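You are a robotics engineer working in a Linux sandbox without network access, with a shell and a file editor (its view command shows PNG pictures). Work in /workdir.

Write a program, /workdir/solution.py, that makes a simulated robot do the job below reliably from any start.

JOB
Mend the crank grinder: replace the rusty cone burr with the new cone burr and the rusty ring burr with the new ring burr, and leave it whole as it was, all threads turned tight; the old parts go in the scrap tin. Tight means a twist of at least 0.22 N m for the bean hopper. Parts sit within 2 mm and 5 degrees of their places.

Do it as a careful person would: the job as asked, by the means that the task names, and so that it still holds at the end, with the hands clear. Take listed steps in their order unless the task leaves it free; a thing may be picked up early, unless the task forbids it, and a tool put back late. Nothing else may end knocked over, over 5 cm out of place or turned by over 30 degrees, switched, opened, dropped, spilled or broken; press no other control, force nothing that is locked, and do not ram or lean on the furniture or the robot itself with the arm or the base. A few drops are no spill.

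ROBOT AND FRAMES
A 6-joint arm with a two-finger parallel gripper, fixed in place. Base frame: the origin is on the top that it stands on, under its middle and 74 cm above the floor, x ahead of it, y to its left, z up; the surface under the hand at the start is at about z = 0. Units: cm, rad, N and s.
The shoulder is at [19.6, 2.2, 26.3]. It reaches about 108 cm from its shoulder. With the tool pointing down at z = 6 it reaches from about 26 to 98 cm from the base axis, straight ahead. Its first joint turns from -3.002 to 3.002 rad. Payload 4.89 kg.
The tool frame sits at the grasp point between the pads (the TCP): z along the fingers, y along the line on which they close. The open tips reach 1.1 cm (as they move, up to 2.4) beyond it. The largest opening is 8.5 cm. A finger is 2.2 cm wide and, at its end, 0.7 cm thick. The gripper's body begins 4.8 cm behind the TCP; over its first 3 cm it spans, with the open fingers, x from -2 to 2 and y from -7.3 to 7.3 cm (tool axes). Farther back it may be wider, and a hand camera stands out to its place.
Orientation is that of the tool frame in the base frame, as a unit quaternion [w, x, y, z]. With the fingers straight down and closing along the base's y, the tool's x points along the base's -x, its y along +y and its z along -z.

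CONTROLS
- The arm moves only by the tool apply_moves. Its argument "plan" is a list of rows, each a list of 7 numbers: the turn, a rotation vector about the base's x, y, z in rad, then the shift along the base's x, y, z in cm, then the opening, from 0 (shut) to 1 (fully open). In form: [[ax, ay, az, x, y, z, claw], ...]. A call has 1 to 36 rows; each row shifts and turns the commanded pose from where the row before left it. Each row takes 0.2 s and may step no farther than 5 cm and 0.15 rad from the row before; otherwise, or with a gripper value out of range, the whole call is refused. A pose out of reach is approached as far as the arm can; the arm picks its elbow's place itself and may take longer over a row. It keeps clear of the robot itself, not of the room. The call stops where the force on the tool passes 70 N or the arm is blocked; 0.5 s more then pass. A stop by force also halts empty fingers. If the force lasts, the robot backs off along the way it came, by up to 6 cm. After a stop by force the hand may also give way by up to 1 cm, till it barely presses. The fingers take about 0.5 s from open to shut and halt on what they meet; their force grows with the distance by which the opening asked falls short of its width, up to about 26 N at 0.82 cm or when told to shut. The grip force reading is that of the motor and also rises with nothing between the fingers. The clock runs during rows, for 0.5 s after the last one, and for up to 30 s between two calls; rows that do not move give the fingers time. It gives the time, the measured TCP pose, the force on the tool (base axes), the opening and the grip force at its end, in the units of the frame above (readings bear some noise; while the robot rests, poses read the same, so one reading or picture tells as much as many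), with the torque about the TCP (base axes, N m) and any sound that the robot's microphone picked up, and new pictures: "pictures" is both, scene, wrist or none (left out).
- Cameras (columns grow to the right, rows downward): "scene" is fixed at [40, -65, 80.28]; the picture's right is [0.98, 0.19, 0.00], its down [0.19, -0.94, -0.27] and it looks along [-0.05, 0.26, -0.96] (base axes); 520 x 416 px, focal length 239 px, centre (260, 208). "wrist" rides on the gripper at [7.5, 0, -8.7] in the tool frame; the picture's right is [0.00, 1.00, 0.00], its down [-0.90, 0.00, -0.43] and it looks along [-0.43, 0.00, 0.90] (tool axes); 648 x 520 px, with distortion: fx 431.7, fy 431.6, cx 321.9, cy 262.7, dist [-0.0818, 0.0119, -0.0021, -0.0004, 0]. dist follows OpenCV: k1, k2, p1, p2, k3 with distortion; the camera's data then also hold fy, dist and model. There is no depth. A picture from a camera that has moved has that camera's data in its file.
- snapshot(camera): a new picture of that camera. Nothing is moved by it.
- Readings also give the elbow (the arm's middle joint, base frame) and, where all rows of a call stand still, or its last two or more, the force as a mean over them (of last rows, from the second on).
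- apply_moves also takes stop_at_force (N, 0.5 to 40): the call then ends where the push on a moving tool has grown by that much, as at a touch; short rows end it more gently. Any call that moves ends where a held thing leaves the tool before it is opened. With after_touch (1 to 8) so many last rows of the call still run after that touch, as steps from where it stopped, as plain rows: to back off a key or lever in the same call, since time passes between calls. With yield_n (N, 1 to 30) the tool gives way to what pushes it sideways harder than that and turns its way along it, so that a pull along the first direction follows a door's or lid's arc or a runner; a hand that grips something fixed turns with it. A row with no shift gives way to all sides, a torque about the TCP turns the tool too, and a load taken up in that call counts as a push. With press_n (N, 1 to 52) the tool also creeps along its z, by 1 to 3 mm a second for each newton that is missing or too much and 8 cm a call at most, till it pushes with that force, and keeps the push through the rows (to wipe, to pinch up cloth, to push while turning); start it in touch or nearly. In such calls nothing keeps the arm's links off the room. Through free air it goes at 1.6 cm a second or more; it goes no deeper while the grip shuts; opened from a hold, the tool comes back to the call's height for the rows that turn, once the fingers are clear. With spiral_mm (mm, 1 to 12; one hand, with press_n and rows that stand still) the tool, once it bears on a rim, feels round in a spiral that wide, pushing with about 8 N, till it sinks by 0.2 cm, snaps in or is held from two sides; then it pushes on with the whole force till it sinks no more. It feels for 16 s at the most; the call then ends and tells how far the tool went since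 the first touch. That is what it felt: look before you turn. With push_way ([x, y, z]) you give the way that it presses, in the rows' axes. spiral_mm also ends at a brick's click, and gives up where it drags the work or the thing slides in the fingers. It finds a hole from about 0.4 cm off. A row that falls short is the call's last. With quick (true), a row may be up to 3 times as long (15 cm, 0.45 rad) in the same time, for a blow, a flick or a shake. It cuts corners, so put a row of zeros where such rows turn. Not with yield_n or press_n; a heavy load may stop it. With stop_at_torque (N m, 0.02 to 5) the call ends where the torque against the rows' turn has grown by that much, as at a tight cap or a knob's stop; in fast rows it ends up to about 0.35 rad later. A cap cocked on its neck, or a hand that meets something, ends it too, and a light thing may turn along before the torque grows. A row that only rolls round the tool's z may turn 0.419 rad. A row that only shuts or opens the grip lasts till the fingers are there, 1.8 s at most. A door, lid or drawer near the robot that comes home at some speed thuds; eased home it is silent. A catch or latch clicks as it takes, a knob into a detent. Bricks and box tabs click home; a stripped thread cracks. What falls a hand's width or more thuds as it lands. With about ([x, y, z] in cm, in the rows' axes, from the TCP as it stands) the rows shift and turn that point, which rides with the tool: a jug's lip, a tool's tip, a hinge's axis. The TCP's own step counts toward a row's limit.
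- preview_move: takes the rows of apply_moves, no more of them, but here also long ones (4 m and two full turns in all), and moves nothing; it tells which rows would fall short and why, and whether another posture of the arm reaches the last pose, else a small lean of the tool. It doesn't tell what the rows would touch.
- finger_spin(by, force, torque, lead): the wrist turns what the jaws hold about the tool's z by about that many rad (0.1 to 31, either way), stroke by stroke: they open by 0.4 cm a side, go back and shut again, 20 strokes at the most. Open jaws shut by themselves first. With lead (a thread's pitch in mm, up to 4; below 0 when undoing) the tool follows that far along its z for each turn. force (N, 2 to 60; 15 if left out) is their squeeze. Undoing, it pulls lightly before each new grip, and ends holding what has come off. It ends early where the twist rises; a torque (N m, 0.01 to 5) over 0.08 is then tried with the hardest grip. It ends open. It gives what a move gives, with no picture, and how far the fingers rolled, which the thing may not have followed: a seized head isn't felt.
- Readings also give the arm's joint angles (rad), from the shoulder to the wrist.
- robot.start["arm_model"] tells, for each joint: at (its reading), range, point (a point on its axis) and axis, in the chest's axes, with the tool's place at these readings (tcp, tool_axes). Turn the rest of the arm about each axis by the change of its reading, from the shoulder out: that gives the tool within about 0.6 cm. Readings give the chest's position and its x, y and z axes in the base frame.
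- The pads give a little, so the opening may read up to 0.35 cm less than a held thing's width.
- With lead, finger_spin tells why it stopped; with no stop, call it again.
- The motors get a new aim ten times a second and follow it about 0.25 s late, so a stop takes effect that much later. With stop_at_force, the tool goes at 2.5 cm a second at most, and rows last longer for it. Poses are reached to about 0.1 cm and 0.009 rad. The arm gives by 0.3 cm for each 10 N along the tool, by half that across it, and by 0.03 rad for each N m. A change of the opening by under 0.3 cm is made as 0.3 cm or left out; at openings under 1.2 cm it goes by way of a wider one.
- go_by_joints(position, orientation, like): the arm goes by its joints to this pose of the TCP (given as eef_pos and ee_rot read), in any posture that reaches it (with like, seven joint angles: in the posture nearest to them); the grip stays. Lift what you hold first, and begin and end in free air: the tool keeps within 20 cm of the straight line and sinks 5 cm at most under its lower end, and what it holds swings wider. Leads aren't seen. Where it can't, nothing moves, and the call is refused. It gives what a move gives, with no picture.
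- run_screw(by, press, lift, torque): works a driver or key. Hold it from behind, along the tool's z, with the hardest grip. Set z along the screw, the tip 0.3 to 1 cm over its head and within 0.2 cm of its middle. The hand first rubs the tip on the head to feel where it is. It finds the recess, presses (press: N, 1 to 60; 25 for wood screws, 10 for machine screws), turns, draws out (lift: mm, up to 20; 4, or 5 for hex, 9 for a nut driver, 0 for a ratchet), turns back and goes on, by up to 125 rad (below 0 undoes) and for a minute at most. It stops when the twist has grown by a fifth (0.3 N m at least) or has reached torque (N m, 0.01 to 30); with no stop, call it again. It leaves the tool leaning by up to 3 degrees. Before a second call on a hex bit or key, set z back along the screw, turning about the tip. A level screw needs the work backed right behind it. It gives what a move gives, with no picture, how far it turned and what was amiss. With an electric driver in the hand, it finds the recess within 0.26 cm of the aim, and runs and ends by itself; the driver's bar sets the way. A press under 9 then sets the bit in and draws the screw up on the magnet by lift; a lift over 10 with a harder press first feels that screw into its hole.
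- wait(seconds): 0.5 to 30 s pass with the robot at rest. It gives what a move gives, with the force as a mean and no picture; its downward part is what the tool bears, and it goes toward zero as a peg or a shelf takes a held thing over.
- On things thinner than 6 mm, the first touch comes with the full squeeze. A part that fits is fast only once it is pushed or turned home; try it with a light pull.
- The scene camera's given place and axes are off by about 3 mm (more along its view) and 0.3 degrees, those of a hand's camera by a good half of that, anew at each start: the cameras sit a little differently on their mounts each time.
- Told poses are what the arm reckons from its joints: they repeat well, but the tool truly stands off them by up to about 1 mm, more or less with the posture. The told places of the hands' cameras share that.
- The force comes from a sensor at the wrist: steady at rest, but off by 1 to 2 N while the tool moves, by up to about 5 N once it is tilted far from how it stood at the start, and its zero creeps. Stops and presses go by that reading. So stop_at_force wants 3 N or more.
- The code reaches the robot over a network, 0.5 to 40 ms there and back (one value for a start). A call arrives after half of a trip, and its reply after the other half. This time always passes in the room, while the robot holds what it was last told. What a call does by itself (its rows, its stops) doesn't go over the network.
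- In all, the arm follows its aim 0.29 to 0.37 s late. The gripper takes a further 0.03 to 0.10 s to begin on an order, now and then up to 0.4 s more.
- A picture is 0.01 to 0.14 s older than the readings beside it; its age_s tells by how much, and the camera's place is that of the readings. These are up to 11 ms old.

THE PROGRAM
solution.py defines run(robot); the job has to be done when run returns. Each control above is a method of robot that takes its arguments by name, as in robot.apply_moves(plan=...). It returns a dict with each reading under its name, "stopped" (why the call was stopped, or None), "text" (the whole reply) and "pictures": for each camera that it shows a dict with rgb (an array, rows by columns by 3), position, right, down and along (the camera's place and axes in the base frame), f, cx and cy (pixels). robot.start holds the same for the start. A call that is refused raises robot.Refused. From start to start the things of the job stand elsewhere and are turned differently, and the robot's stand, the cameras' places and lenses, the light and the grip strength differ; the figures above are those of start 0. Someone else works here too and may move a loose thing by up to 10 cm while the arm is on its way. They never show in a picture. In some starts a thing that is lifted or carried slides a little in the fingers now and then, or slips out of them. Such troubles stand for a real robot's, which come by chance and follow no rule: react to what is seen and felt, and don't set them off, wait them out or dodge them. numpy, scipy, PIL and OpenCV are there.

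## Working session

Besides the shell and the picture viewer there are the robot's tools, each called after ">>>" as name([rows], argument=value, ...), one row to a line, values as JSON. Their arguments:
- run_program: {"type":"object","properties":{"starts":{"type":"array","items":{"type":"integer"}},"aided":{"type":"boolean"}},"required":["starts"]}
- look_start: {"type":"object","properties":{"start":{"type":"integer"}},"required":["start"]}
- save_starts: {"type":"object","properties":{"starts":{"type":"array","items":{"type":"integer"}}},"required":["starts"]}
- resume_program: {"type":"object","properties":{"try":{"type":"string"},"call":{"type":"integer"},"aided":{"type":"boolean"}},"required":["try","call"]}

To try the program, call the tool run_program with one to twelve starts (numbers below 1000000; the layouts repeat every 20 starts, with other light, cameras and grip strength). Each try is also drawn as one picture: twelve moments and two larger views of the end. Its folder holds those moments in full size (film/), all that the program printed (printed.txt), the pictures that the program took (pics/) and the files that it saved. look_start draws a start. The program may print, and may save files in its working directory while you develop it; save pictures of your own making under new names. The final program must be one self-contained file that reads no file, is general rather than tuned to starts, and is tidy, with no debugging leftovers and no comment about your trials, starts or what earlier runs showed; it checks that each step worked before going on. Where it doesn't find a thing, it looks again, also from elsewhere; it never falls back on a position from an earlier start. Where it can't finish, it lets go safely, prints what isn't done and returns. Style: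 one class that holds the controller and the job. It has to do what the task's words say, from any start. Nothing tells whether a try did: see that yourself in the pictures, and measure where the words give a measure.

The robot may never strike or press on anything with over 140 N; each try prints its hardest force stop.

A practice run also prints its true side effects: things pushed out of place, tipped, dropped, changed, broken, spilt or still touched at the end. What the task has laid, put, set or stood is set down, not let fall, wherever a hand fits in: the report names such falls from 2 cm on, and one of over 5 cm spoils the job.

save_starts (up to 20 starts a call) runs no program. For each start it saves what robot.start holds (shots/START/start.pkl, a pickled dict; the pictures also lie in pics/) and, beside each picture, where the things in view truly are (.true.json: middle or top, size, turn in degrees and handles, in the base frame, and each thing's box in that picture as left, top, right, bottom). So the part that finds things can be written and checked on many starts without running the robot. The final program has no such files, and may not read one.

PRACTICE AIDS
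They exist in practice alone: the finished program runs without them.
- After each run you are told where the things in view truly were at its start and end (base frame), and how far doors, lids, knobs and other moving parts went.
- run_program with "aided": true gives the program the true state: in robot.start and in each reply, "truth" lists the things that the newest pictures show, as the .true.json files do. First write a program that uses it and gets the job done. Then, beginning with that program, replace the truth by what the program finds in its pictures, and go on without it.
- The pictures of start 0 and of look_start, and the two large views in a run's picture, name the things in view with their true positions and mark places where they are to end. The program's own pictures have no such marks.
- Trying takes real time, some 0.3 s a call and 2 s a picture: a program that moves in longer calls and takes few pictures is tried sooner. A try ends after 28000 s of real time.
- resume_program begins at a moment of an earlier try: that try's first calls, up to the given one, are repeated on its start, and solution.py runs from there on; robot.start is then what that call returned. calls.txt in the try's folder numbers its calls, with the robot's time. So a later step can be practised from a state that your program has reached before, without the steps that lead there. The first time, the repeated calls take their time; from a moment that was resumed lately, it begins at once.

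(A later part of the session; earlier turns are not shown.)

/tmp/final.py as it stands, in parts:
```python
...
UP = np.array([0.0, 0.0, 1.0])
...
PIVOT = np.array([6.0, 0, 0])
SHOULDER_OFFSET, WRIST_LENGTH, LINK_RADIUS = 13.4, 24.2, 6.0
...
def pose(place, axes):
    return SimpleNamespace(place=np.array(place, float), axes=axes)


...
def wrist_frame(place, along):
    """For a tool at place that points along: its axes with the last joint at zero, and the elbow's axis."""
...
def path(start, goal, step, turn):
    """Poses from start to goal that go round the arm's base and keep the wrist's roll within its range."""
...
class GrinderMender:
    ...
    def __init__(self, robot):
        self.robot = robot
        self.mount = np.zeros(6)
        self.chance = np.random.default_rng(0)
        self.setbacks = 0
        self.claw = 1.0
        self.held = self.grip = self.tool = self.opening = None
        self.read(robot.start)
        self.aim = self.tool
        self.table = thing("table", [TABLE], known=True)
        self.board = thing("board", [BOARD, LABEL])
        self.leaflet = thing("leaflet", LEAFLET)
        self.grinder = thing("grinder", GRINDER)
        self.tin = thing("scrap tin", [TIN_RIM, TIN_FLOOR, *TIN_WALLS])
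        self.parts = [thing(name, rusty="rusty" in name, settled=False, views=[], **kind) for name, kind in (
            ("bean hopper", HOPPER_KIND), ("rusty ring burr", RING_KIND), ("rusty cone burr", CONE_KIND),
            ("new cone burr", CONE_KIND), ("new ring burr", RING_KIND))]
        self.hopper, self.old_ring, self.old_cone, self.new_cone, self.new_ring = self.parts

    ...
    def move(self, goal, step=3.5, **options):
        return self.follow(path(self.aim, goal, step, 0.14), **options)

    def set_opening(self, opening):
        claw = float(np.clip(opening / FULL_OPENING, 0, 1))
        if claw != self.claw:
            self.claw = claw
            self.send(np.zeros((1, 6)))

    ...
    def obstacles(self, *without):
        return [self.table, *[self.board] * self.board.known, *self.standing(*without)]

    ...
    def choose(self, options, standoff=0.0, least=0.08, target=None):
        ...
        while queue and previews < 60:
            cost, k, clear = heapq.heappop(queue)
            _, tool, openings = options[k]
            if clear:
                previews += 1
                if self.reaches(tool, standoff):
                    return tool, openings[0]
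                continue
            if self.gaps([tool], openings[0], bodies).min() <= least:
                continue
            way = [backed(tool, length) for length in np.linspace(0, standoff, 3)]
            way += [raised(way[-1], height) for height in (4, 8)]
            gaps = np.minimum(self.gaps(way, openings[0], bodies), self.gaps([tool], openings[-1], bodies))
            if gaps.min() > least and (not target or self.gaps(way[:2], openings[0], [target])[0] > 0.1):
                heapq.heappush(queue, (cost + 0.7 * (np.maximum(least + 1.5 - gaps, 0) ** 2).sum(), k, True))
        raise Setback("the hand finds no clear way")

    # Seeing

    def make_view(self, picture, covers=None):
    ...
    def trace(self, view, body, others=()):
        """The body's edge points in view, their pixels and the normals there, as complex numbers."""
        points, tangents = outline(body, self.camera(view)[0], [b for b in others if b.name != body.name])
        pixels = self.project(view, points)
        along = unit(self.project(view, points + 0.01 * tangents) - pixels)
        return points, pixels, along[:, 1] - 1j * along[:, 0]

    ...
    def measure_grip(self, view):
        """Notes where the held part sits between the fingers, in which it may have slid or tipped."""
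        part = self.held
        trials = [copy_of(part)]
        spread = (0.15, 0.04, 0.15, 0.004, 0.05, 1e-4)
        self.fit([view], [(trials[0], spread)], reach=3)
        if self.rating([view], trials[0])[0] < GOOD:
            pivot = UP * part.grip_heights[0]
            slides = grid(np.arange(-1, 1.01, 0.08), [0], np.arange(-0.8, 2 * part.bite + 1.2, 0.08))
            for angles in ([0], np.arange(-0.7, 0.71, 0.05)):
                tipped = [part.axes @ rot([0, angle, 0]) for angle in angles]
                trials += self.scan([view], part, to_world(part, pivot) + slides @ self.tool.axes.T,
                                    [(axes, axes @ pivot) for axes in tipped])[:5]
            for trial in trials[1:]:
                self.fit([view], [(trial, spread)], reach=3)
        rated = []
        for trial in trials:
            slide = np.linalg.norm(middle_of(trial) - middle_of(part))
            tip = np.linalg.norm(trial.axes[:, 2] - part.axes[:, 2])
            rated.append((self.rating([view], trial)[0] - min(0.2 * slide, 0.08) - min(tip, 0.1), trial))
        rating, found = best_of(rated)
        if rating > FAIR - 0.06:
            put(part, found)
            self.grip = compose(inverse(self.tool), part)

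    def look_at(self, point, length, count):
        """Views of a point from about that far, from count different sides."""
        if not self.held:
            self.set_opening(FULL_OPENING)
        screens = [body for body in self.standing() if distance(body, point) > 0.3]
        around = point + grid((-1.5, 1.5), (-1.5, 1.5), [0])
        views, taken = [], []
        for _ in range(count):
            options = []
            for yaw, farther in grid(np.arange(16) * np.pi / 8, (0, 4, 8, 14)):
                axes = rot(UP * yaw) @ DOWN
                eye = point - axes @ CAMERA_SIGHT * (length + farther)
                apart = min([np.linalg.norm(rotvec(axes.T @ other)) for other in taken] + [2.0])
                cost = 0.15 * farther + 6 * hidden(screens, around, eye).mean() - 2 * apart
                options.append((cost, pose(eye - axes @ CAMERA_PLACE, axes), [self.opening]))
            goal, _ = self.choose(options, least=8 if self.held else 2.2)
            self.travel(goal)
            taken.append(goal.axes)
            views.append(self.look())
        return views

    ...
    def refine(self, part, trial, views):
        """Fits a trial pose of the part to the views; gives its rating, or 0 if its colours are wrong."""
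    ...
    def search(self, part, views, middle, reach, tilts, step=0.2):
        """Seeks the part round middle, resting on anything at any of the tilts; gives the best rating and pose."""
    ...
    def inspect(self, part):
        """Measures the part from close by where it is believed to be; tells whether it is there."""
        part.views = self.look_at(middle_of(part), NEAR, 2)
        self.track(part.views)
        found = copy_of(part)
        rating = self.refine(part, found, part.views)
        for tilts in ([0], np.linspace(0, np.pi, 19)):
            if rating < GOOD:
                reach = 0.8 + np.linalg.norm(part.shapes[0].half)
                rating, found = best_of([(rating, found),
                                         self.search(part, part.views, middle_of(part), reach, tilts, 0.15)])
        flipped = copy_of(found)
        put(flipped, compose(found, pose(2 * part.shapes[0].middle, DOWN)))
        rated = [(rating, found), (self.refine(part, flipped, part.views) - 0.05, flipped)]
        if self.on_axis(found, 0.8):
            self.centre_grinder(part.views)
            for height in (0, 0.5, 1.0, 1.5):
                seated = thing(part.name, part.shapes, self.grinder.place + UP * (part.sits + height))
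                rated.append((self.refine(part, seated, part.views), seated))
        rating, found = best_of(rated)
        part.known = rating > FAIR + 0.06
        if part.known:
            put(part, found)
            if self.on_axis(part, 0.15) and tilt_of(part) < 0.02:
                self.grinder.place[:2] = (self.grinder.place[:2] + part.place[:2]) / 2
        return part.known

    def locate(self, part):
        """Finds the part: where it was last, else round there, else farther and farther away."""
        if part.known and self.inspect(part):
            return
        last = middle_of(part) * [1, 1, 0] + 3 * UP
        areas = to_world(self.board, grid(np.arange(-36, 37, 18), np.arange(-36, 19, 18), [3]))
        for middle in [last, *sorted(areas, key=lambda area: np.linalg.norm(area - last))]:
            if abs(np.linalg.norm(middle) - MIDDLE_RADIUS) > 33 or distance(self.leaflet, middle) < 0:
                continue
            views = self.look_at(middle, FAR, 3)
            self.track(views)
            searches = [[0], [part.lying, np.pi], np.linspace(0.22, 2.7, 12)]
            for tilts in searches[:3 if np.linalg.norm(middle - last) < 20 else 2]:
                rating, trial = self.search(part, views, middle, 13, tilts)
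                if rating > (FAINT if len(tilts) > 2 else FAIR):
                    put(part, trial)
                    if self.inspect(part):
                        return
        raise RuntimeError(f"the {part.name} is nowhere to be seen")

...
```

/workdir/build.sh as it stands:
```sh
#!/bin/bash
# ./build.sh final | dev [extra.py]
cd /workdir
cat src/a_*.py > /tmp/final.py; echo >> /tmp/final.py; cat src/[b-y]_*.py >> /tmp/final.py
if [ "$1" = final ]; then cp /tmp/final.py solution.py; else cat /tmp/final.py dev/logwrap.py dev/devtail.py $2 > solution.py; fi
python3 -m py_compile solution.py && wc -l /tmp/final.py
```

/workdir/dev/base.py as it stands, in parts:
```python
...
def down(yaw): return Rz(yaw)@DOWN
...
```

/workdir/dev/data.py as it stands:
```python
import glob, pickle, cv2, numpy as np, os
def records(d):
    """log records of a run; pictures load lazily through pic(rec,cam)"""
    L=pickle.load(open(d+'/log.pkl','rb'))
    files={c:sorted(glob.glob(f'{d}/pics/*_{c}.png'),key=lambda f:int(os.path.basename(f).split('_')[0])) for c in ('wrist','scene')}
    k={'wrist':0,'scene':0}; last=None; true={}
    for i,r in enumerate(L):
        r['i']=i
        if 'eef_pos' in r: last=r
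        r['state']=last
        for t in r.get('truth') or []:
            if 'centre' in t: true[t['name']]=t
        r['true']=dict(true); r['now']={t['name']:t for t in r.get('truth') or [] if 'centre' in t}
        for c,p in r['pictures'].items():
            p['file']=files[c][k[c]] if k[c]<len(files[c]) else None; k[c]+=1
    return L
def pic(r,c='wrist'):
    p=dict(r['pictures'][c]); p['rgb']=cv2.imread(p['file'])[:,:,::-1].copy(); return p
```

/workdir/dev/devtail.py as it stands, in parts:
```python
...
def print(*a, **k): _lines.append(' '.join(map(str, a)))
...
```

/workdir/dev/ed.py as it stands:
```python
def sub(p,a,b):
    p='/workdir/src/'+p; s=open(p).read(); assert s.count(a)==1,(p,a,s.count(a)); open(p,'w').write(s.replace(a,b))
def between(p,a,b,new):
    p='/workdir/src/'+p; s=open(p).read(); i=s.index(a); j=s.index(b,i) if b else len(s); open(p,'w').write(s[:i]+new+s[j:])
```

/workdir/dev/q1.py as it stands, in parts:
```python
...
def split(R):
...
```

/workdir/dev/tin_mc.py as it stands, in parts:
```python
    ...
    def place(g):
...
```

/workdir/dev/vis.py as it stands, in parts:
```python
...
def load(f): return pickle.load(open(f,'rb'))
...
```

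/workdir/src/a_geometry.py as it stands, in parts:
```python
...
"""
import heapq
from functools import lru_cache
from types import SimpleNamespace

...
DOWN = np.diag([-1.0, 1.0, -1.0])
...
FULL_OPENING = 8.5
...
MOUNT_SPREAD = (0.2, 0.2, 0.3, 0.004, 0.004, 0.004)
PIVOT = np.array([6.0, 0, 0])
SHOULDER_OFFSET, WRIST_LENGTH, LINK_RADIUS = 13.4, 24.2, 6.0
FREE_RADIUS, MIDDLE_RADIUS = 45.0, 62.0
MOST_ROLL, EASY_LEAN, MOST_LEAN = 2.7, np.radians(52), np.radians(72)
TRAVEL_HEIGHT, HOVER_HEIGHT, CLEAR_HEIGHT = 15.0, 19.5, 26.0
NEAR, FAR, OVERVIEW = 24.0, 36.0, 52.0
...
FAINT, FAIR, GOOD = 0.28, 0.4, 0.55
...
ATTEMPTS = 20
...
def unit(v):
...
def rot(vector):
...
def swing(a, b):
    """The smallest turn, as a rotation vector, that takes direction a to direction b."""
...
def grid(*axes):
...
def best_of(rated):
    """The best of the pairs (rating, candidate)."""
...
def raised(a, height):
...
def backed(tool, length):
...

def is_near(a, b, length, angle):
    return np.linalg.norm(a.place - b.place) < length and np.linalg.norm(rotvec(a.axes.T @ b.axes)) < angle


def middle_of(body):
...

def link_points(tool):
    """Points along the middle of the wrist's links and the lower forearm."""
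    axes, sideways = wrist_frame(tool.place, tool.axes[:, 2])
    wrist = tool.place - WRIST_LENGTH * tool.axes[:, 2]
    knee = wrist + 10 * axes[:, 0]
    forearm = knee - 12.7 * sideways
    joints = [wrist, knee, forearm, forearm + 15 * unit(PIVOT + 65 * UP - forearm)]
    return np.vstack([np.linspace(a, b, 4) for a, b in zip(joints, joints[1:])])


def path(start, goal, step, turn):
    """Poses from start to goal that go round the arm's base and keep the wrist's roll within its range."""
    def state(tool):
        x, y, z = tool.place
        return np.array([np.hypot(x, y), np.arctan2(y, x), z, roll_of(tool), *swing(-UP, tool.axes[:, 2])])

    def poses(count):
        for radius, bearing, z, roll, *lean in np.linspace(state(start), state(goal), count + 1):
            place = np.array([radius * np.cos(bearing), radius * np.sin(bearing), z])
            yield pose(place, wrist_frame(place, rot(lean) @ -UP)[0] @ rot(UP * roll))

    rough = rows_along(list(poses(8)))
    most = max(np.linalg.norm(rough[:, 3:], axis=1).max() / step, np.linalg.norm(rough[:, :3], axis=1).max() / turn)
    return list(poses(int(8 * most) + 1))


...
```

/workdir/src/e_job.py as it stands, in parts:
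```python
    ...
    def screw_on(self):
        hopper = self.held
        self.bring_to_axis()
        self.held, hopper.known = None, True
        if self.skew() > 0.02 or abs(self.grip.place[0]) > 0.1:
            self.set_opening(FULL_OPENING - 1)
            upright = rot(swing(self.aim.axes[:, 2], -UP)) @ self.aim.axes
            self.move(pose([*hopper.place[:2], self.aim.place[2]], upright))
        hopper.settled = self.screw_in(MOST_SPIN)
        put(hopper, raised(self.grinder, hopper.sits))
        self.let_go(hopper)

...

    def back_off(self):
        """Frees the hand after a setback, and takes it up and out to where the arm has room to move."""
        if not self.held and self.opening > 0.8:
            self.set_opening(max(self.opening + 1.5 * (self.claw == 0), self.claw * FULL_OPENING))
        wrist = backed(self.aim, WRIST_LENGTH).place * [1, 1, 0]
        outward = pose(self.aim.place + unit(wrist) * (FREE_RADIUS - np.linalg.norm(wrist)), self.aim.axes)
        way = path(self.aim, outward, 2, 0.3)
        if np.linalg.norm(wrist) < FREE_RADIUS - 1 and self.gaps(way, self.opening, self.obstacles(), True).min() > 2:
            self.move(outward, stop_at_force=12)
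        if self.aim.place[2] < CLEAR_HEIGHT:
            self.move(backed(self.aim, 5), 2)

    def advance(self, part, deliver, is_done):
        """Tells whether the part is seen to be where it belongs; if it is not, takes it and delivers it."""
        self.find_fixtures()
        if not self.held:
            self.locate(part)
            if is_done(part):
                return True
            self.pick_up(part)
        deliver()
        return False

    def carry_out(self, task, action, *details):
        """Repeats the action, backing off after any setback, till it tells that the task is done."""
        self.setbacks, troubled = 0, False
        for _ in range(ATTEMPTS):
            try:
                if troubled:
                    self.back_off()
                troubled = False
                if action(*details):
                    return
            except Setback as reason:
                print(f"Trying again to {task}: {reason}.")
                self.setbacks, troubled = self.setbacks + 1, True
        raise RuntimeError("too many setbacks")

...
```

View /workdir/runs/056_start121/film.png

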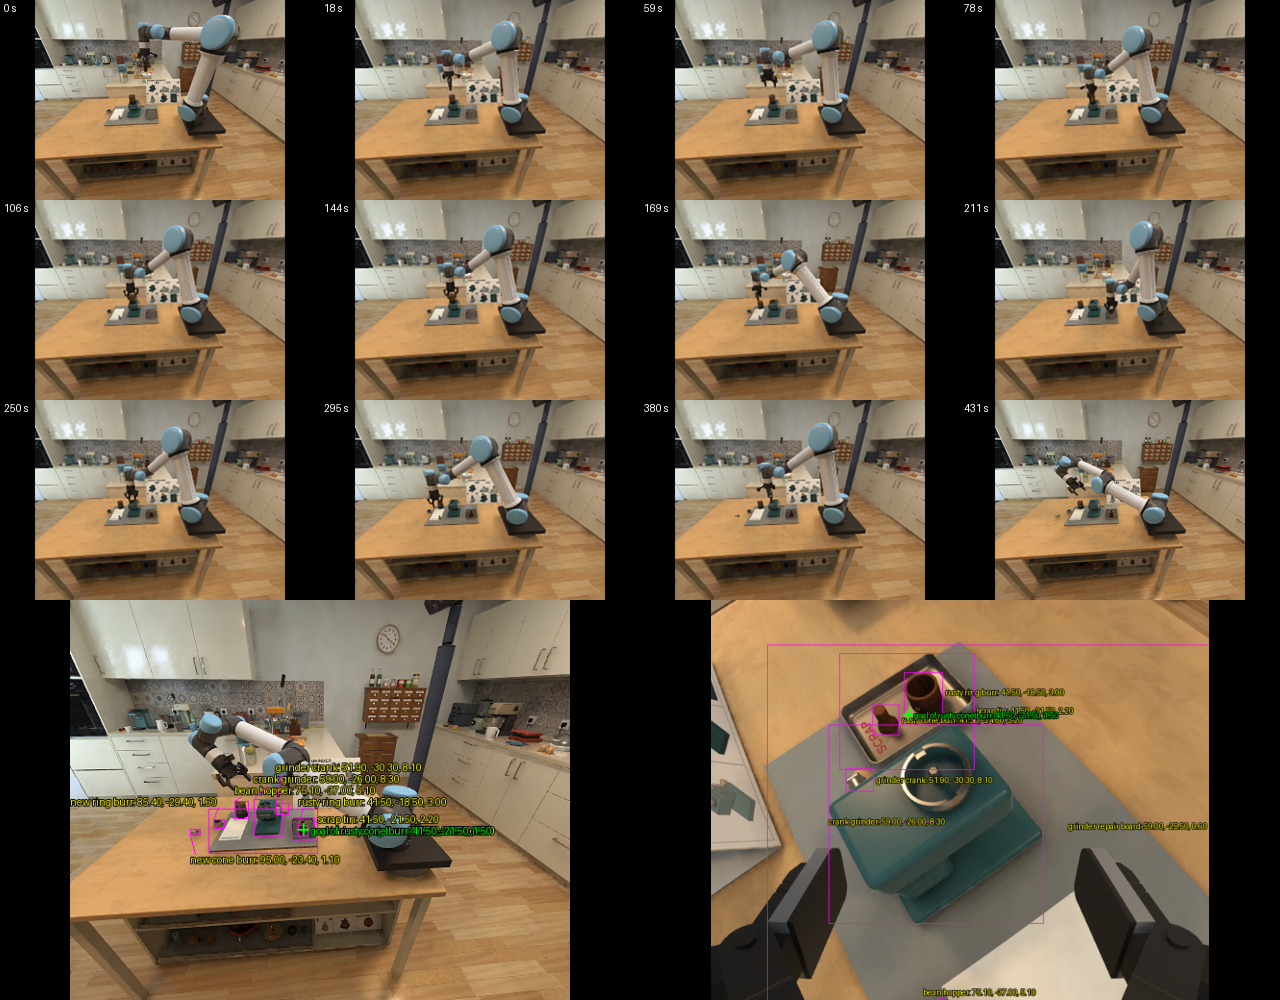

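```bash
cd /workdir && cat dev/show.py | head -20; ./py - <<'E'
import pickle, numpy as np, collections
np.set_printoptions(precision=2, suppress=True)
L=pickle.load(open('runs/056_start121/log.pkl','rb'))
for k in [*range(153,160), *range(186,202), *range(len(L)-3,len(L))]:
    r=L[k]
    if r['call']=='preview_move': print(k,'prev',str(r.get('would fall short'))[:110]); continue
    p=np.array(r['kw'].get('plan',[[0]*7]))
    print(k,r['tag'][:10],len(p),p[:,3:6].sum(0),r.get('eef_pos'),r.get('width'),np.array(r.get('joint angles')),(r.get('stopped') or '')[:60])
L=pickle.load(open('runs/056_start131/log.pkl','rb'))
c=collections.Counter(str(r.get('would fall short'))[:130] for r in L[252:330] if r['call']=='preview_move')
for k,v in c.most_common(4): print(v,k)
print([ (k,L[k]['eef_pos'],L[k]['width']) for k in range(229,236) if 'eef_pos' in L[k]])
E
grep Trying runs/056_start131/trace.txt | sort | uniq -c
```

```text
import pickle,sys,numpy as np
np.set_printoptions(precision=2,suppress=True,linewidth=220)
L=pickle.load(open(f'runs/{sys.argv[1]}/log.pkl','rb'))
a,b=int(sys.argv[2]),int(sys.argv[3]); names=sys.argv[4:]
for i,r in enumerate(L[a:b+1],a):
    if r['call']=='preview_move':
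        if 'every row' not in r['text']: print(i,'preview',r['text'][:200])
        continue
    kw={k:v for k,v in r['kw'].items() if k!='plan'}
    p=np.array(r['kw'].get('plan',[[0]*7]))
    print(i,r['call'][:6],r['tag'][:22],'n',len(p),'sum',p[:,:6].sum(0),'cl %.2f'%p[-1,6],kw,'| t',r.get('time'),'pos',r.get('eef_pos'),'F',r.get('contact_force'),'T',r.get('ft_torque'),'w',r.get('width'),(r['stopped'] or '')[:70], [l for l in r['text'].split('\n') if 'sound' in l.lower() or 'heard' in l.lower()])
    for t in r.get('truth') or []:
        if any(n in t['name'] for n in names): print('       ',t['name'],t.get('centre'),'yaw',t.get('yaw'),'tilt',t.get('tilt'))
153 pick_up:ne 3 [-0.  0.  4.] [71.59, -17.42, 9.34] 1.61 [-0.46  0.68  0.    1.6   2.29  1.57  0.59] 
154 prev None
155 bring_to_a 5 [ 0.    0.   14.37] [71.58, -17.42, 23.69] 1.61 [-0.46  0.5   0.    1.48  1.98  1.57  0.59] 
156 bring_to_a 5 [-12.61  -7.08   0.02] [61.07, -23.57, 23.75] 0.0 [-0.63  0.33  0.    1.73  2.06  1.57  0.63] stopped in row 5: the held thing left the tool; the commande
157 bring_to_a 1 [0 0 0] [61.06, -23.56, 23.72] 0.0 [-0.63  0.33  0.    1.73  2.06  1.57  0.63] 
158  3 [-0.01 -0.01  5.  ] [61.05, -23.56, 28.72] 0.0 [-0.63  0.28  0.    1.66  1.94  1.57  0.63] 
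159  1 [0. 0. 0.] [61.06, -23.56, 28.72] 8.51 [-0.63  0.28  0.    1.66  1.94  1.57  0.63] 
186 prev None
187 pick_up:ne 1 [0. 0. 0.] [60.25, -18.94, 21.97] 4.49 [-0.57  0.3   0.    1.83  2.13  1.57  1.78] 
188 pick_up:ne 14 [ 4.46 -5.96  0.  ] [64.7, -24.85, 21.94] 4.49 [-0.57  1.02  0.    0.65  0.78  1.67  0.13] 
189 pick_up:ne 1 [ 0.   -0.01 -2.26] [64.65, -24.92, 19.7] 4.49 [-0.57  1.03  0.    0.68  0.82  1.68  0.13] 
190 pick_up:ne 1 [0. 0. 0.] [64.66, -24.91, 19.71] 4.49 [-0.57  1.03  0.    0.68  0.82  1.68  0.13] 
191  1 [0. 0. 0.] [64.66, -24.91, 19.71] 4.49 [-0.57  1.03  0.    0.68  0.82  1.68  0.13] 
192  3 [ 3.53 -1.66  3.12] [68.28, -26.52, 22.88] 4.49 [-0.56  1.27  0.    0.12  0.5   1.67  0.13] 
193 inspect:ne 1 [0. 0. 0.] [68.24, -26.53, 22.87] 8.47 [-0.56  1.27  0.    0.12  0.5   1.67  0.13] 
194 prev row 1 (row 1: joint 3 at its end (1 is at the shoulder); short by 5.4 cm and 0.0 rad; another posture of the a
195 prev row 1 (row 1: joint 3 at its end (1 is at the shoulder); short by 5.4 cm and 0.0 rad; another posture of the a
196 prev row 1 (row 1: joint 3 at its end (1 is at the shoulder); short by 5.4 cm and 0.0 rad; another posture of the a
197 prev row 1 (row 1: joint 3 at its end (1 is at the shoulder); short by 5.4 cm and 0.0 rad; another posture of the a
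198 prev row 1 (row 1: joint 3 at its end (1 is at the shoulder); short by 5.4 cm and 0.0 rad; another posture of the a
199 prev row 1 (row 1: joint 3 at its end (1 is at the shoulder); short by 5.4 cm and 0.0 rad; another posture of the a
200 prev row 1, 2 (row 1: joint 3 at its end (1 is at the shoulder); short by 5.4 cm and 0.0 rad; another posture of th
201 prev row 1 (row 1: joint 3 at its end (1 is at the shoulder); short by 5.4 cm and 0.0 rad; another posture of the a
267  3 [ 3.39 -1.58  3.32] [68.77, -26.93, 24.71] 8.47 [-0.57  1.29  0.    0.03  0.47  1.67  0.13] 
268  3 [ 3.39 -1.58  3.32] [68.81, -26.91, 24.85] 8.47 [-0.57  1.29  0.    0.02  0.47  1.67  0.13] 
269  3 [ 3.38 -1.58  3.32] [68.86, -26.88, 24.94] 8.47 [-0.57  1.29  0.    0.02  0.47  1.67  0.13] 
13 row 2, 3, 4, 5, 6 (row 2: joint 3 at its end (1 is at the shoulder); short by 1.6 cm and 0.314 rad; no clear posture reaches the l
13 row 2, 3, 4, 5, 6, 7 (row 2: joint 3 at its end (1 is at the shoulder); short by 1.4 cm and 0.244 rad; no clear posture reaches th
12 row 2, 3, 4, 5, 6, 7 (row 2: joint 3 at its end (1 is at the shoulder); short by 1.1 cm and 0.209 rad; no clear posture reaches th
7 row 2, 3, 4, 5, 6, 7 (row 2: joint 3 at its end (1 is at the shoulder); short by 1.3 cm and 0.227 rad; no clear posture reaches th
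[(229, [72.12, -41.91, 6.7], 5.88), (230, [72.1, -41.91, 13.35], 5.88), (232, [72.08, -41.89, 25.12], 0.53), (233, [72.08, -41.9, 25.12], 0.0), (234, [72.07, -41.91, 30.13], 0.0), (235, [72.07, -41.91, 30.11], 8.53)]
      1 Trying again to screw the hopper on tight: it slipped out of the fingers.
     19 Trying again to screw the hopper on tight: the hand finds no clear way.
      1 Trying again to take the hopper off: the bean hopper has shifted in the fingers.
```

```bash
cd /workdir && cat dev/off.py | head -30; ./py - <<'E'
import sys; sys.path.insert(0,'/tmp')
from final import *
import pickle, glob, re, collections
def stretch_of(tool):
    axes, sideways = wrist_frame(tool.place, tool.axes[:, 2])
    return np.linalg.norm(tool.place - WRIST_LENGTH * tool.axes[:, 2] + 10 * axes[:, 0] - SHOULDER_OFFSET*sideways - PIVOT - 26.3*UP)
for d in ('056_start121','056_start131','056_start134','056_start120'):
    L=pickle.load(open(f'runs/{d}/log.pkl','rb')); e=[]
    for r in L:
        if 'joint angles' in r:
            w,x,y,z=r['ee_rot']; t=pose(r['eef_pos'],Rotation.from_quat([x,y,z,w]).as_matrix())
            q=r['joint angles'][3]; e.append((stretch_of(t)-np.sqrt(42.5**2+39.2**2+2*42.5*39.2*np.cos(q)),stretch_of(t)))
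    e=np.array(e); print(d,'err',e[:,0].min().round(2),e[:,0].max().round(2),'stretch',e[:,1].min().round(1),e[:,1].max().round(1), L[0]['chest position'], L[0]['arm_model']['joints'][0]['point'] if 'joints' in L[0]['arm_model'] else '')
rows=[]
for f in glob.glob('runs/0[3-5]*/trace.txt'):
    for l in open(f):
        m=re.search(r'inspect:(\w+ \w+) (True|False) (-?[\d.]+) G\[(.*?)\] z (\S+) err \[(.*?)\] tilt (\d+)/(\w+)',l)
        if m and m.group(2)=='True': rows.append((float(m.group(3)),m.group(1),round(np.linalg.norm(np.array(m.group(6).split(),float)),1),int(m.group(7)),m.group(8),m.group(4),f[5:17]))
print(len(rows), np.histogram([r[0] for r in rows],[0,.46,.5,.55,.6,.65,1])[0])
for r in sorted(rows):
    if r[0]<0.56 or r[2]>0.8: print(r)
E
```

```text
"""offline harness: builds the class from the parts in src/"""
import glob, types, numpy as np, re
from data import *
from montage import montage
def build():
    src=open('/workdir/src/a_geometry.py').read()
    for f in sorted(glob.glob('/workdir/src/[b-y]_*.py')): src+='\n'+open(f).read()
    m=types.ModuleType('sol'); open('/tmp/sol_built.py','w').write(src); exec(compile(src,'/tmp/sol_built.py','exec'),m.__dict__); return m
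S=build()
from scipy.spatial.transform import Rotation
np.set_printoptions(precision=2,suppress=True,linewidth=200)
TRUE={'grinder':'crank grinder','board':'grinder repair board'}
def mender(r):
    """a controller in the state that it had at record r"""
    m=S.GrinderMender(types.SimpleNamespace(start=r['state']))
    b=r.get('belief')
    if b:
        m.mount=b['mount'].copy()
        for body in (m.board,m.leaflet,m.grinder,m.tin,*m.parts):
            p,a,k=b[body.name]; body.place,body.axes,body.known=p.copy(),a.copy(),k
            if b['held']==body.name: m.held=body; m.grip=S.pose(*b['grip'])
    return m
def view_of(m,r,held=None):
    keep=m.tool,m.opening; h,m.held=m.held,None; m.read(r['state']); m.held=h
    covers=[S.to_world(m.tool,S.corners(s)) for s in S.finger_boxes(m.opening)]
    if held is not None: covers.append(S.to_world(held,S.skin(held.shapes[0],1.2)))
    v=m.make_view(pic(r),covers); v.rec=r; m.tool,m.opening=keep; return v
def draw(m,v,bodies,others=(),s=3,around=None,half=80,gamma=0.6):
    im=np.clip(255*(v.rgb[:,:,::-1]/255)**gamma,0,255).astype(np.uint8)
    im=cv2.resize(im,None,fx=s,fy=s,interpolation=cv2.INTER_CUBIC)
056_start121 err -0.08 0.07 stretch 28.4 81.7 [0.01, 0.01, 26.29] 
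056_start131 err -0.08 0.09 stretch 26.4 81.7 [0.01, -0.02, 26.3] 
056_start134 err -0.1 0.08 stretch 28.6 70.9 [0.01, 0.0, 26.31] 
056_start120 err -0.07 0.07 stretch 19.7 64.6 [-0.01, -0.01, 26.31] 
914 [  9   3  10  22  41 829]
(0.4, 'bean hopper', np.float64(40.3), 89, '90', '  6.3 -11.4   3.9', '033_start58/')
(0.41, 'bean hopper', np.float64(37.9), 89, '90', ' 1.8 -0.5  4.1', '033_start58/')
(0.41, 'bean hopper', np.float64(39.9), 100, '90', ' 2.6 -6.   4.5', '033_start58/')
(0.41, 'bean hopper', np.float64(45.9), 77, '90', '-6.7 -1.   6.6', '033_start58/')
(0.41, 'bean hopper', np.float64(291.5), 89, '90', ' 2.1 -3.5  6. ', '033_start42/')
(0.42, 'bean hopper', np.float64(40.1), 100, '90', ' 2.  -5.3  6.6', '033_start58/')
(0.42, 'bean hopper', np.float64(290.9), 82, '90', ' 1.2 -4.   6.6', '033_start42/')
(0.45, 'bean hopper', np.float64(291.0), 93, '90', ' 1.7 -3.5  5.6', '033_start42/')
(0.45, 'bean hopper', np.float64(291.4), 88, '90', ' 2.  -3.6  5.9', '033_start42/')
(0.46, 'bean hopper', np.float64(291.5), 88, '90', ' 2.  -3.6  6.2', '033_start42/')
(0.47, 'new cone', np.float64(37.5), 140, '101', '-1.4 -1.8 15.6', '056_start121')
(0.49, 'bean hopper', np.float64(291.5), 88, '90', ' 2.  -3.6  6.1', '033_start42/')
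(0.5, 'bean hopper', np.float64(291.2), 76, '90', '2.  1.8 6.7', '033_start42/')
(0.5, 'bean hopper', np.float64(291.6), 88, '90', ' 2.1 -3.7  6.5', '033_start42/')
(0.5, 'new cone', np.float64(0.1), 101, '101', '-4.2 -9.4  2.3', '041_start80/')
(0.51, 'new cone', np.float64(0.2), 101, '101', '-17.1   0.5   2. ', '039_start72/')
(0.53, 'bean hopper', np.float64(39.7), 99, '90', '-0.9  1.6  6.7', '033_start58/')
(0.53, 'bean hopper', np.float64(291.1), 78, '90', '2.  1.8 6.3', '033_start42/')
(0.53, 'new cone', np.float64(0.2), 7, '0', '-23.3  10.5   2.7', '041_start78/')
(0.54, 'bean hopper', np.float64(291.1), 79, '90', '2.  1.6 6.2', '033_start42/')
(0.54, 'bean hopper', np.float64(291.3), 74, '90', '2.  1.9 7. ', '033_start42/')
(0.54, 'new cone', np.float64(0.2), 0, '0', '-8.8 -0.6  2.7', '032_start29/')
(0.55, 'bean hopper', np.float64(24.4), 98, '90', '18.5 -1.1  5.1', '033_start58/')
(0.55, 'bean hopper', np.float64(291.0), 78, '90', '2.  1.8 6.2', '033_start42/')
(0.55, 'new cone', np.float64(0.0), 0, '0', '-10.1   1.9   2.8', '039_start72/')
(0.55, 'new cone', np.float64(0.1), 0, '0', '-8.8 -0.6  2.9', '032_start29/')
(0.55, 'new ring', np.float64(0.1), 0, '0', '-18.8  -6.9   2.5', '039_start68/')
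(0.55, 'new ring', np.float64(0.2), 9, '0', '-13.3  12.8   2.8', '037_start66/')
(0.55, 'new ring', np.float64(11.4), 91, '0', '4.6 0.4 5.2', '039_start74/')
(0.57, 'bean hopper', np.float64(291.0), 78, '90', '1.9 1.7 6.2', '033_start42/')
(0.65, 'bean hopper', np.float64(38.3), 100, '90', '-0.2  3.2  4.6', '033_start58/')
(0.71, 'bean hopper', np.float64(40.1), 100, '90', ' 2.  -5.   6.6', '033_start58/')
(0.72, 'bean hopper', np.float64(36.2), 98, '90', '3.1 1.1 6.7', '033_start58/')
(0.8, 'bean hopper', np.float64(30.3), 179, '1', ' -6.1 -24.9   4. ', '039_start72/')
```

```bash
cd /workdir && cp -r src src_056 && ./py - <<'E'
from ed import *
sub('a_geometry.py', "import heapq\n", "import heapq\nfrom contextlib import suppress\n")
sub('a_geometry.py', "PIVOT = np.array([6.0, 0, 0])", "PIVOT = np.array([6.0, 0, 26.3])")
sub('a_geometry.py', "FREE_RADIUS, MIDDLE_RADIUS = 45.0, 62.0\n", "WORK_RADII, FREE_RADII, MIDDLE_RADIUS = (29.0, 104.0), (45.0, 78.0), 62.0\nEASY_STRETCH, MOST_STRETCH = 74.0, 81.0\n")
between('a_geometry.py', "def link_points(tool):", "def path(", '''def wrist_joints(tool):
    """The places of the wrist's joints, from the hand to the forearm's end."""
    axes, sideways = wrist_frame(tool.place, tool.axes[:, 2])
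    wrist = backed(tool, WRIST_LENGTH).place
    return wrist + np.cumsum([0 * UP, 10 * axes[:, 0], -SHOULDER_OFFSET * sideways], 0)


def stretch_of(tool):
    """How far the forearm's end is from the shoulder."""
    return np.linalg.norm(wrist_joints(tool)[-1] - PIVOT)


def link_points(tool):
    """Points along the middle of the wrist's links and the lower forearm."""
    joints = list(wrist_joints(tool))
    joints.append(joints[-1] + 15 * unit(PIVOT + 39 * UP - joints[-1]))
    return np.vstack([np.linspace(a, b, 4) for a, b in zip(joints, joints[1:])])


''')
sub('a_geometry.py', "def is_near(", '''def straightened(tool, place):
    """The tool at place, with its fingers straight down."""
    return pose(place, rot(swing(tool.axes[:, 2], -UP)) @ tool.axes)


def is_near(''')
sub('b_arm.py', """            if self.gaps([tool], openings[0], bodies).min() <= least:
                continue
            way = [backed(tool, length) for length in np.linspace(0, standoff, 3)]
            way += [raised(way[-1], height) for height in (4, 8)]
            gaps = np.minimum(self.gaps(way, openings[0], bodies), self.gaps([tool], openings[-1], bodies))
            if gaps.min() > least and (not target or self.gaps(way[:2], openings[0], [target])[0] > 0.1):
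                heapq.heappush(queue, (cost + 0.7 * (np.maximum(least + 1.5 - gaps, 0) ** 2).sum(), k, True))
""", """            if self.gaps([tool], openings[0], bodies).min() <= least:
                continue
            way = [backed(tool, length) for length in np.linspace(0, standoff, 3)]
            way += [raised(way[-1], height) for height in (4, 8)]
            if (stretch := max(map(stretch_of, way))) > MOST_STRETCH:
                continue
            gaps = np.minimum(self.gaps(way, openings[0], bodies), self.gaps([tool], openings[-1], bodies))
            if gaps.min() > least and (not target or self.gaps(way[:2], openings[0], [target])[0] > 0.1):
                cost += 0.7 * (np.maximum(least + 1.5 - gaps, 0) ** 2).sum() + 0.2 * max(stretch - EASY_STRETCH, 0)
                heapq.heappush(queue, (cost, k, True))
""")
sub('d_finding.py', '''"""Views of a point from about that far, from count different sides."""''', '''"""Views of a point from about that far, from count different sides; the hand leans out to far ones."""''')
sub('d_finding.py', """            for yaw, farther in grid(np.arange(16) * np.pi / 8, (0, 4, 8, 14)):
                axes = rot(UP * yaw) @ DOWN
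""", """            for yaw, farther, lean in grid(np.arange(16) * np.pi / 8, (0, 4, 8, 14), leans):
                axes = rot(lean * unit(np.cross(point, UP))) @ rot(UP * yaw) @ DOWN
""")
sub('d_finding.py', "cost = 0.15 * farther + 6", "cost = 0.15 * farther + 3 * lean + 6")
sub('d_finding.py', "        views, taken = [], []\n", "        leans = (0, 0.45) if np.linalg.norm(point[:2]) > FREE_RADII[1] else [0]\n        views, taken = [], []\n")
sub('d_finding.py', """        rating, found = best_of(rated)
        part.known = rating > FAIR + 0.06
""", """        rating, found = best_of(rated)
        if FAIR < rating < GOOD + 0.03:
            part.views = self.look_at(middle_of(found), NEAR, 4)
            rating = self.refine(part, found, part.views)
        part.known = rating > FAIR + 0.06
""")
sub('d_finding.py', '''"""Measures the part from close by where it is believed to be; tells whether it is there."""''',
 '''"""Measures the part from close by, in doubt from more sides; tells whether it is about where believed."""''')
sub('d_finding.py', "np.arange(-36, 19, 18), [3]))", "np.arange(-45, 28, 18), [3]))")
sub('d_finding.py', "if abs(np.linalg.norm(middle) - MIDDLE_RADIUS) > 33 or distance", "if not WORK_RADII[0] < np.linalg.norm(middle) < WORK_RADII[1] or distance")
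sub('e_job.py', """            upright = rot(swing(self.aim.axes[:, 2], -UP)) @ self.aim.axes
            self.move(pose([*hopper.place[:2], self.aim.place[2]], upright))
""", """            self.move(straightened(self.aim, [*hopper.place[:2], self.aim.place[2]]))
""")
between('e_job.py', "    def back_off(self):", "    def advance(", '''    def back_off(self):
        """Frees the hand after a setback, and takes it to where the arm is neither folded nor stretched."""
        if not self.held and self.opening > 0.8:
            self.set_opening(max(self.opening + 1.5 * (self.claw == 0), self.claw * FULL_OPENING))
        wrist = backed(self.aim, WRIST_LENGTH).place * [1, 1, 0]
        shift = unit(wrist) * np.clip(np.linalg.norm(wrist), *FREE_RADII) - wrist
        for eased in (pose(self.aim.place + shift, self.aim.axes), straightened(self.aim, self.aim.place + shift / 2)):
            way = path(self.aim, eased, 2, 0.3)
            if np.linalg.norm(shift) > 1 and self.gaps(way, self.opening, self.obstacles(), True).min() > 2:
                self.move(eased, stop_at_force=12)
                break
        if self.aim.place[2] < CLEAR_HEIGHT and stretch_of(backed(self.aim, 5)) < MOST_STRETCH:
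            self.move(backed(self.aim, 5), 2)

''')
between('e_job.py', "        self.setbacks, troubled = 0, False", '        raise RuntimeError("too many', '''        self.setbacks = 0
        for _ in range(ATTEMPTS):
            try:
                if action(*details):
                    return
            except Setback as reason:
                print(f"Trying again to {task}: {reason}.")
                self.setbacks += 1
                with suppress(Setback):
                    self.back_off()
''')
E
grep -n "FREE_RADIUS" src/*.py; ./py dev/resume.py 056_start121 158 4 6; awk 'length>120' /tmp/final.py; ./py -c "
import sys; sys.path.insert(0,'/tmp')
from final import *
p=np.array([98,-20,3.]); a=rot(0.45*unit(np.cross(p,UP)))@DOWN; print(a[:,2])"
```

```text
1325 /tmp/final.py
[ 0.426181   -0.08697571 -0.9004471 ]
```

>>> resume_program(try="056_start121", call=158, aided=true)

```text
start 121: the program ran to its end; ended at 1431 s after 496 calls; force stops 0; side effects: none; picture: runs/057_start121/film.png
truly, at the start (base frame, cm): new cone burr middle [71.6, -17.4, 2.8], turned 154.0 degrees; new ring burr middle [85.4, -29.4, 1.6], turned -4.0 degrees; bean hopper middle [59.0, -24.5, 17.8], turned 180.0 degrees; rusty cone burr middle [59.0, -24.5, 15.3], turned 180.0 degrees; rusty ring burr middle [59.0, -24.5, 15.1], turned 180.0 degrees; scrap tin top [41.5, -21.5, 1.5], turned 180.0 degrees; grinder crank middle [51.9, -30.3, 8.1], turned to 0.0 degrees (shut 0.0, open 360.0); crank grinder middle [59.0, -26.0, 8.3], turned 180.0 degrees; scrap tin middle [41.5, -21.5, 2.2], turned 180.0 degrees
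truly, at the end (base frame, cm): new cone burr middle [59.0, -24.4, 15.3], turned 120.0 degrees; new ring burr middle [58.9, -24.4, 15.1], turned 2.0 degrees; bean hopper middle [58.9, -24.4, 17.7], turned -152.0 degrees; rusty ring burr middle [41.5, -18.6, 3.0], turned 128.0 degrees; scrap tin top [41.5, -21.5, 1.5], turned 180.0 degrees; crank grinder middle [59.0, -25.9, 8.3], turned -180.0 degrees; grinder crank middle [51.9, -30.3, 8.1], turned to 0.0 degrees (shut 0.0, open 360.0); grinder repair board middle [59.0, -25.5, 0.6], turned 180.0 degrees; scrap tin middle [41.5, -21.5, 2.2], turned 180.0 degrees
truly, parts that move: grinder crank turns from 0 (shut) to 360 (open) degrees: 0 at the start, 0 to 0 on the way, 0 at the end; vacuum jar lid turns from 0 (shut) to 100 (open) degrees: 0 at the start, 0 to 0 on the way, 0 at the end
The grinder is mended. OK 0.0/0 0.1/2 0.1/28 real 1149 cpu 220 | setbacks 1
```

```bash
cd /workdir && cut -c1-140 runs/057*/trace.txt | grep -v "search:.* 0\.[0-3]" | head -40; ./py dev/resume.py 056_start131 234 6 6
```

```text
  [11 t329 c3.0] search:new cone 2 tilts reach 13: 0.53 at G[4.7 7.6 4.3] err [-40.73  -8.78   3.18] tilt 93/101 yaw 72.0
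  [19 t354 c3.0] search:new cone 19 tilts reach 3: 0.50 at G[3.3 7.2 4.9] err [-39.31  -8.36   3.81] tilt 88/101 yaw 72.0
  [32 t380 c4.5] inspect:new cone False 0.31 G[4.7 7.6 4.3] z 4.38 err [-40.73  -8.78   3.18] tilt 93/101 yaw 72.0
  [32 t380 c21.1] search:new cone 12 tilts reach 13: 0.45 at G[4.9 7.7 4.6] err [-40.87  -8.89   3.54] tilt 81/101 yaw 72.0
  [39 t417 c2.7] inspect:new cone False 0.20 G[4.9 7.7 4.6] z 4.36 err [-40.87  -8.89   3.54] tilt 81/101 yaw 72.0
  [69 t497 c7.5] inspect:new cone False 0.21 G[-0.1 -0.2 15.7] z 16.16 err [-35.92  -0.93  14.58] tilt 106/101 yaw 72.0
  [79 t512 c2.7] search:new cone 2 tilts reach 13: 0.41 at G[ 3.9 -2.1  3.9] err [-39.91   0.91   2.85] tilt 103/101 yaw 72.0
  [87 t531 c4.9] search:new cone 19 tilts reach 3: 0.46 at G[ 4.4 -2.4  4.7] err [-40.41   1.25   3.67] tilt 81/101 yaw 72.0
  [102 t556 c6.9] inspect:new cone False 0.17 G[ 3.9 -2.1  3.9] z 4.32 err [-39.91   0.91   2.85] tilt 103/101 yaw 72.0
  [110 t593 c3.9] search:new cone 19 tilts reach 3: 0.42 at G[-1.8 -0.4 15.4] err [-34.24  -0.72  14.34] tilt 157/101 yaw 72.0
  [123 t622 c5.8] inspect:new cone False -0.02 G[-4.4 -2.   4.1] z 4.57 err [-31.55   0.81   3.04] tilt 105/101 yaw 72.0
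  [133 t639 c17.6] search:new cone 12 tilts reach 13: 0.46 at G[-27.2   4.    1.5] err [-8.81 -5.11  0.42] tilt 155/101 yaw 72.0
  [153 t701 c4.1] inspect:new cone False 0.33 G[-27.2   4.    1.5] z 3.06 err [-8.81 -5.11  0.42] tilt 155/101 yaw 72.0
  [163 t718 c2.1] search:new cone 2 tilts reach 13: 0.58 at G[-26.6   4.6   1.5] err [-9.44 -5.72  0.42] tilt 174/101 yaw 72.0
  [170 t736 c2.2] search:new cone 19 tilts reach 3: 0.48 at G[-26.7   4.2   1.5] err [-9.31 -5.32  0.41] tilt 178/101 yaw 72.0
  [182 t761 c4.1] inspect:new cone False 0.20 G[-26.6   4.6   1.5] z 3.21 err [-9.44 -5.72  0.42] tilt 174/101 yaw 72.0
  [182 t761 c14.7] search:new cone 12 tilts reach 13: 0.67 at G[-26.8   4.6   1.7] err [-9.14 -5.76  0.61] tilt 163/101 yaw 72.0
  [189 t784 c2.6] search:new cone 19 tilts reach 3: 0.49 at G[-26.8   4.1   1.5] err [-9.23 -5.21  0.41] tilt 179/101 yaw 72.0
  [202 t810 c4.6] inspect:new cone False 0.15 G[-26.8   4.6   1.7] z 3.34 err [-9.14 -5.76  0.61] tilt 163/101 yaw 72.0
  [212 t828 c2.9] search:new cone 2 tilts reach 13: 0.46 at G[17.9 -5.7  2.4] err [-53.95   4.51   1.27] tilt 98/101 yaw 72.0
  [219 t847 c2.4] search:new cone 19 tilts reach 3: 0.47 at G[17.6 -5.4  3.5] err [-53.56   4.26   2.41] tilt 66/101 yaw 72.0
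  [232 t870 c3.8] inspect:new cone False 0.26 G[17.9 -5.7  2.4] z 2.61 err [-53.95   4.51   1.27] tilt 98/101 yaw 72.0
  [242 t887 c2.5] search:new cone 2 tilts reach 13: 0.41 at G[5.1 7.6 3.9] err [-41.13  -8.78   2.8 ] tilt 97/101 yaw 72.0
  [250 t909 c4.4] inspect:new cone False 0.39 G[5.1 7.6 3.9] z 4.10 err [-41.13  -8.78   2.8 ] tilt 97/101 yaw 72.0
  [319 t1068 c0.6] inspect:new cone True 0.69 G[-36.   -1.1   1.2] z 1.54 err [-0.02 -0.    0.12] tilt 101/101 yaw 72.0
  [329 t1088 c3.2] pick_up:new cone w 1.56 grip [ 2.64 -0.    0.74] skew 110.1 lean 9 roll -0.3
Trying again to fit the new cone burr: it slipped out of the fingers.
  [355 t1137 c0.6] inspect:new cone True 0.82 G[-40.7  -0.6   1.7] z 0.06 err [ 0.04 -0.01  0.06] tilt 0/0 yaw 82.0
  [365 t1154 c2.3] pick_up:new cone w 1.56 grip [ 1.   -0.    4.24] skew 20.1 lean 20 roll -0.1
  [370 t1161 c0.0] measure_grip:new cone 0.67 grip [1.   0.05 4.19] skew 19.4 err [ 0.01 -0.01  0.06] tilt 0/0 yaw 75.0
  [373 t1166 c0.0] lower:new cone above -0.04 z 1.18 err [-0.   -0.01  0.08] tilt 0/1 yaw 75.0
  [383 t1180 c0.5] inspect:new cone True 0.70 G[-18.   -5.5   2.7] z 1.05 err [-0.02 -0.06 -0.05] tilt 0/0 yaw 76.0
  [392 t1194 c1.0] pick_up:new cone w 1.61 grip [-0.   -0.    4.32] skew 0.3 lean 0 roll -0.2
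  [396 t1198 c0.1] measure_grip:new cone 0.42 grip [0.01 0.07 4.29] skew 0.6 err [ 0.03 -0.01 -0.02] tilt 1/0 yaw 105.0
  [399 t1204 c0.0] lower:new cone above -0.37 z 15.03 err [-0.    0.02  0.03] tilt 0/1 yaw 112.0
  [400 t1205 c0.0] turn:new cone -1.46 True row 3:  roll -0.889 z 14.96 Tz 0.03 err [-0.01  0.03  0.06] tilt 0/0 yaw 113.0
  [401 t1206 c0.0] turn:new cone 0.13 False row - roll -1.020 z 15.02 Tz 0.02 err [-0.02  0.06  0.02] tilt 0/0 yaw 120.0
  [412 t1222 c0.9] inspect:new cone True 0.69 G[ 0.  -0.  15.4] z 13.70 err [-0.02 -0.02  0.1 ] tilt 0/0 yaw 120.0 | grinder err [-0.02 -0. 
  [419 t1238 c0.6] inspect:new ring True 0.74 G[-26.4   4.9   1.6] z 0.12 err [ 0.02 -0.03  0.01] tilt 4/4 yaw -4.0
  [428 t1254 c1.4] pick_up:new ring w 4.31 grip [-0.04  0.    3.78] skew 0.1 lean 3 roll -0.4
1325 /tmp/final.py
```

>>> resume_program(try="056_start131", call=234, aided=true)

```text
start 131: the program ran to its end; ended at 773 s after 139 calls; force stops 0; side effects: none; picture: runs/058_start131/film.png
truly, at the start (base frame, cm): new cone burr middle [74.8, -17.5, 2.8], turned -107.0 degrees; new ring burr middle [77.3, -30.3, 2.6], turned 9.0 degrees; bean hopper middle [54.0, -29.5, 17.8], turned 180.0 degrees; rusty cone burr middle [54.0, -29.5, 15.3], turned 180.0 degrees; rusty ring burr middle [54.0, -29.5, 15.1], turned 180.0 degrees; scrap tin top [36.5, -26.5, 1.5], turned 180.0 degrees; crank grinder middle [54.0, -31.0, 8.3], turned 180.0 degrees; grinder crank middle [46.9, -35.3, 8.1], turned to 0.0 degrees (shut 0.0, open 360.0); grinder repair board middle [54.0, -30.5, 0.6], turned 180.0 degrees; scrap tin middle [36.5, -26.5, 2.2], turned 180.0 degrees
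truly, at the end (base frame, cm): new cone burr middle [54.1, -29.4, 15.3], turned -121.0 degrees; new ring burr middle [54.0, -29.4, 15.1], turned -3.0 degrees; bean hopper middle [54.0, -29.4, 17.7], turned -9.0 degrees; rusty cone burr middle [36.6, -30.4, 3.2], turned 165.0 degrees; rusty ring burr middle [36.5, -23.5, 3.0], turned 128.0 degrees; scrap tin top [36.5, -26.5, 1.5], turned 180.0 degrees; crank grinder middle [54.0, -30.9, 8.3], turned 179.0 degrees; grinder crank middle [46.8, -35.1, 8.1], turned to 0.0 degrees (shut 0.0, open 360.0); grinder repair board middle [54.0, -30.5, 0.6], turned 180.0 degrees; scrap tin middle [36.5, -26.5, 2.2], turned 180.0 degrees
truly, parts that move: grinder crank turns from 0 (shut) to 360 (open) degrees: 0 at the start, 0 to 0 on the way, 0 at the end; vacuum jar lid turns from 0 (shut) to 100 (open) degrees: 0 at the start, 0 to 0 on the way, 0 at the end
The grinder is mended. OK 0.1/0 0.0/-2 0.1/172 real 465 cpu 64 | setbacks 0
```

```bash
cd /workdir && cut -c1-150 runs/058*/trace.txt | grep -v "search:.* 0\.[0-2]" | head -40
```

```text
  [11 t451 c32.4] search:bean hopper 12 tilts reach 13: 0.33 at G[-19.7  28.9   3.4] err [0.15 1.22 0.37] tilt 79/90 yaw -175.0
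  [19 t495 c9.9] inspect:bean hopper True 0.74 G[-19.6  30.1   2.9] z 2.90 err [ 0.03  0.04 -0.08] tilt 90/90 yaw -175.0
  [28 t524 c3.5] pick_up:bean hopper w 5.88 grip [ 4.75 -0.   -0.22] skew 100.0 lean 10 roll 0.7
  [33 t534 c0.0] measure_grip:bean hopper 0.57 grip [ 4.69 -0.01 -0.13] skew 99.5 err [-0.    0.12 -0.06] tilt 89/90 yaw 23.0
  [36 t540 c0.0] lower:bean hopper above -0.13 z 4.04 err [ 0.05  0.11 -0.06] tilt 90/91 yaw 22.0
  [46 t555 c0.6] inspect:bean hopper True 0.74 G[-18.    2.5   3.9] z 3.96 err [ 0.06  0.09 -0.15] tilt 90/90 yaw 23.0
  [55 t571 c1.5] pick_up:bean hopper w 5.88 grip [-4.71  0.    2.36] skew 69.9 lean 20 roll 0.6
  [59 t574 c0.0] measure_grip:bean hopper 0.69 grip [-4.72 -0.02  2.34] skew 70.0 err [ 0.01  0.17 -0.03] tilt 90/90 yaw 22.0
  [62 t580 c0.0] lower:bean hopper above -0.11 z 4.06 err [-0.04  0.17 -0.06] tilt 90/90 yaw 22.0
  [72 t592 c0.5] inspect:bean hopper True 0.71 G[-18.   -1.6   4. ] z 4.00 err [-0.02  0.15 -0.12] tilt 90/90 yaw 22.0
  [81 t612 c1.2] pick_up:bean hopper w 5.88 grip [-3.3  -0.    4.48] skew 40.3 lean 52 roll 0.6
  [86 t619 c0.0] measure_grip:bean hopper 0.89 grip [-3.2  -0.04  4.57] skew 40.2 err [-0.01  0.14  0.09] tilt 0/0 yaw 7.0
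  [89 t625 c0.0] lower:bean hopper above -0.02 z 1.19 err [0.04 0.12 0.09] tilt 0/0 yaw 8.0
  [99 t638 c0.6] inspect:bean hopper True 0.80 G[-18.   -3.5   5.1] z 1.12 err [0.04 0.11 0.02] tilt 0/0 yaw 8.0
  [108 t653 c1.5] pick_up:bean hopper w 5.88 grip [0.01 0.   5.66] skew 0.2 lean 0 roll -0.6
  [112 t658 c0.2] measure_grip:bean hopper 0.53 grip [0.06 0.02 5.68] skew 0.2 err [-0.01  0.12  0.03] tilt 0/0 yaw 8.0
  [115 t663 c0.0] lower:bean hopper above -0.35 z 14.65 err [-0.04  0.14 -0.05] tilt 0/0 yaw 7.0
  [116 t738 c0.1] screw_in: True [18.221]
  [126 t751 c1.5] inspect:bean hopper True 0.81 G[ 0.1 -0.1 17.7] z 13.75 err [0.01 0.08 0.05] tilt 0/0 yaw -8.0 | grinder err [ 0.01  0.09 -0.05] til
  [135 t768 c0.0] turn:bean hopper -0.17 True row 13: roll -0.489 z 13.74 Tz 0.57 err [-0.09  0.18  0.04] tilt 0/0 yaw -9.0
The grinder is mended.
OK 0.1/0 0.0/-2 0.1/172 real 465 cpu 64
```

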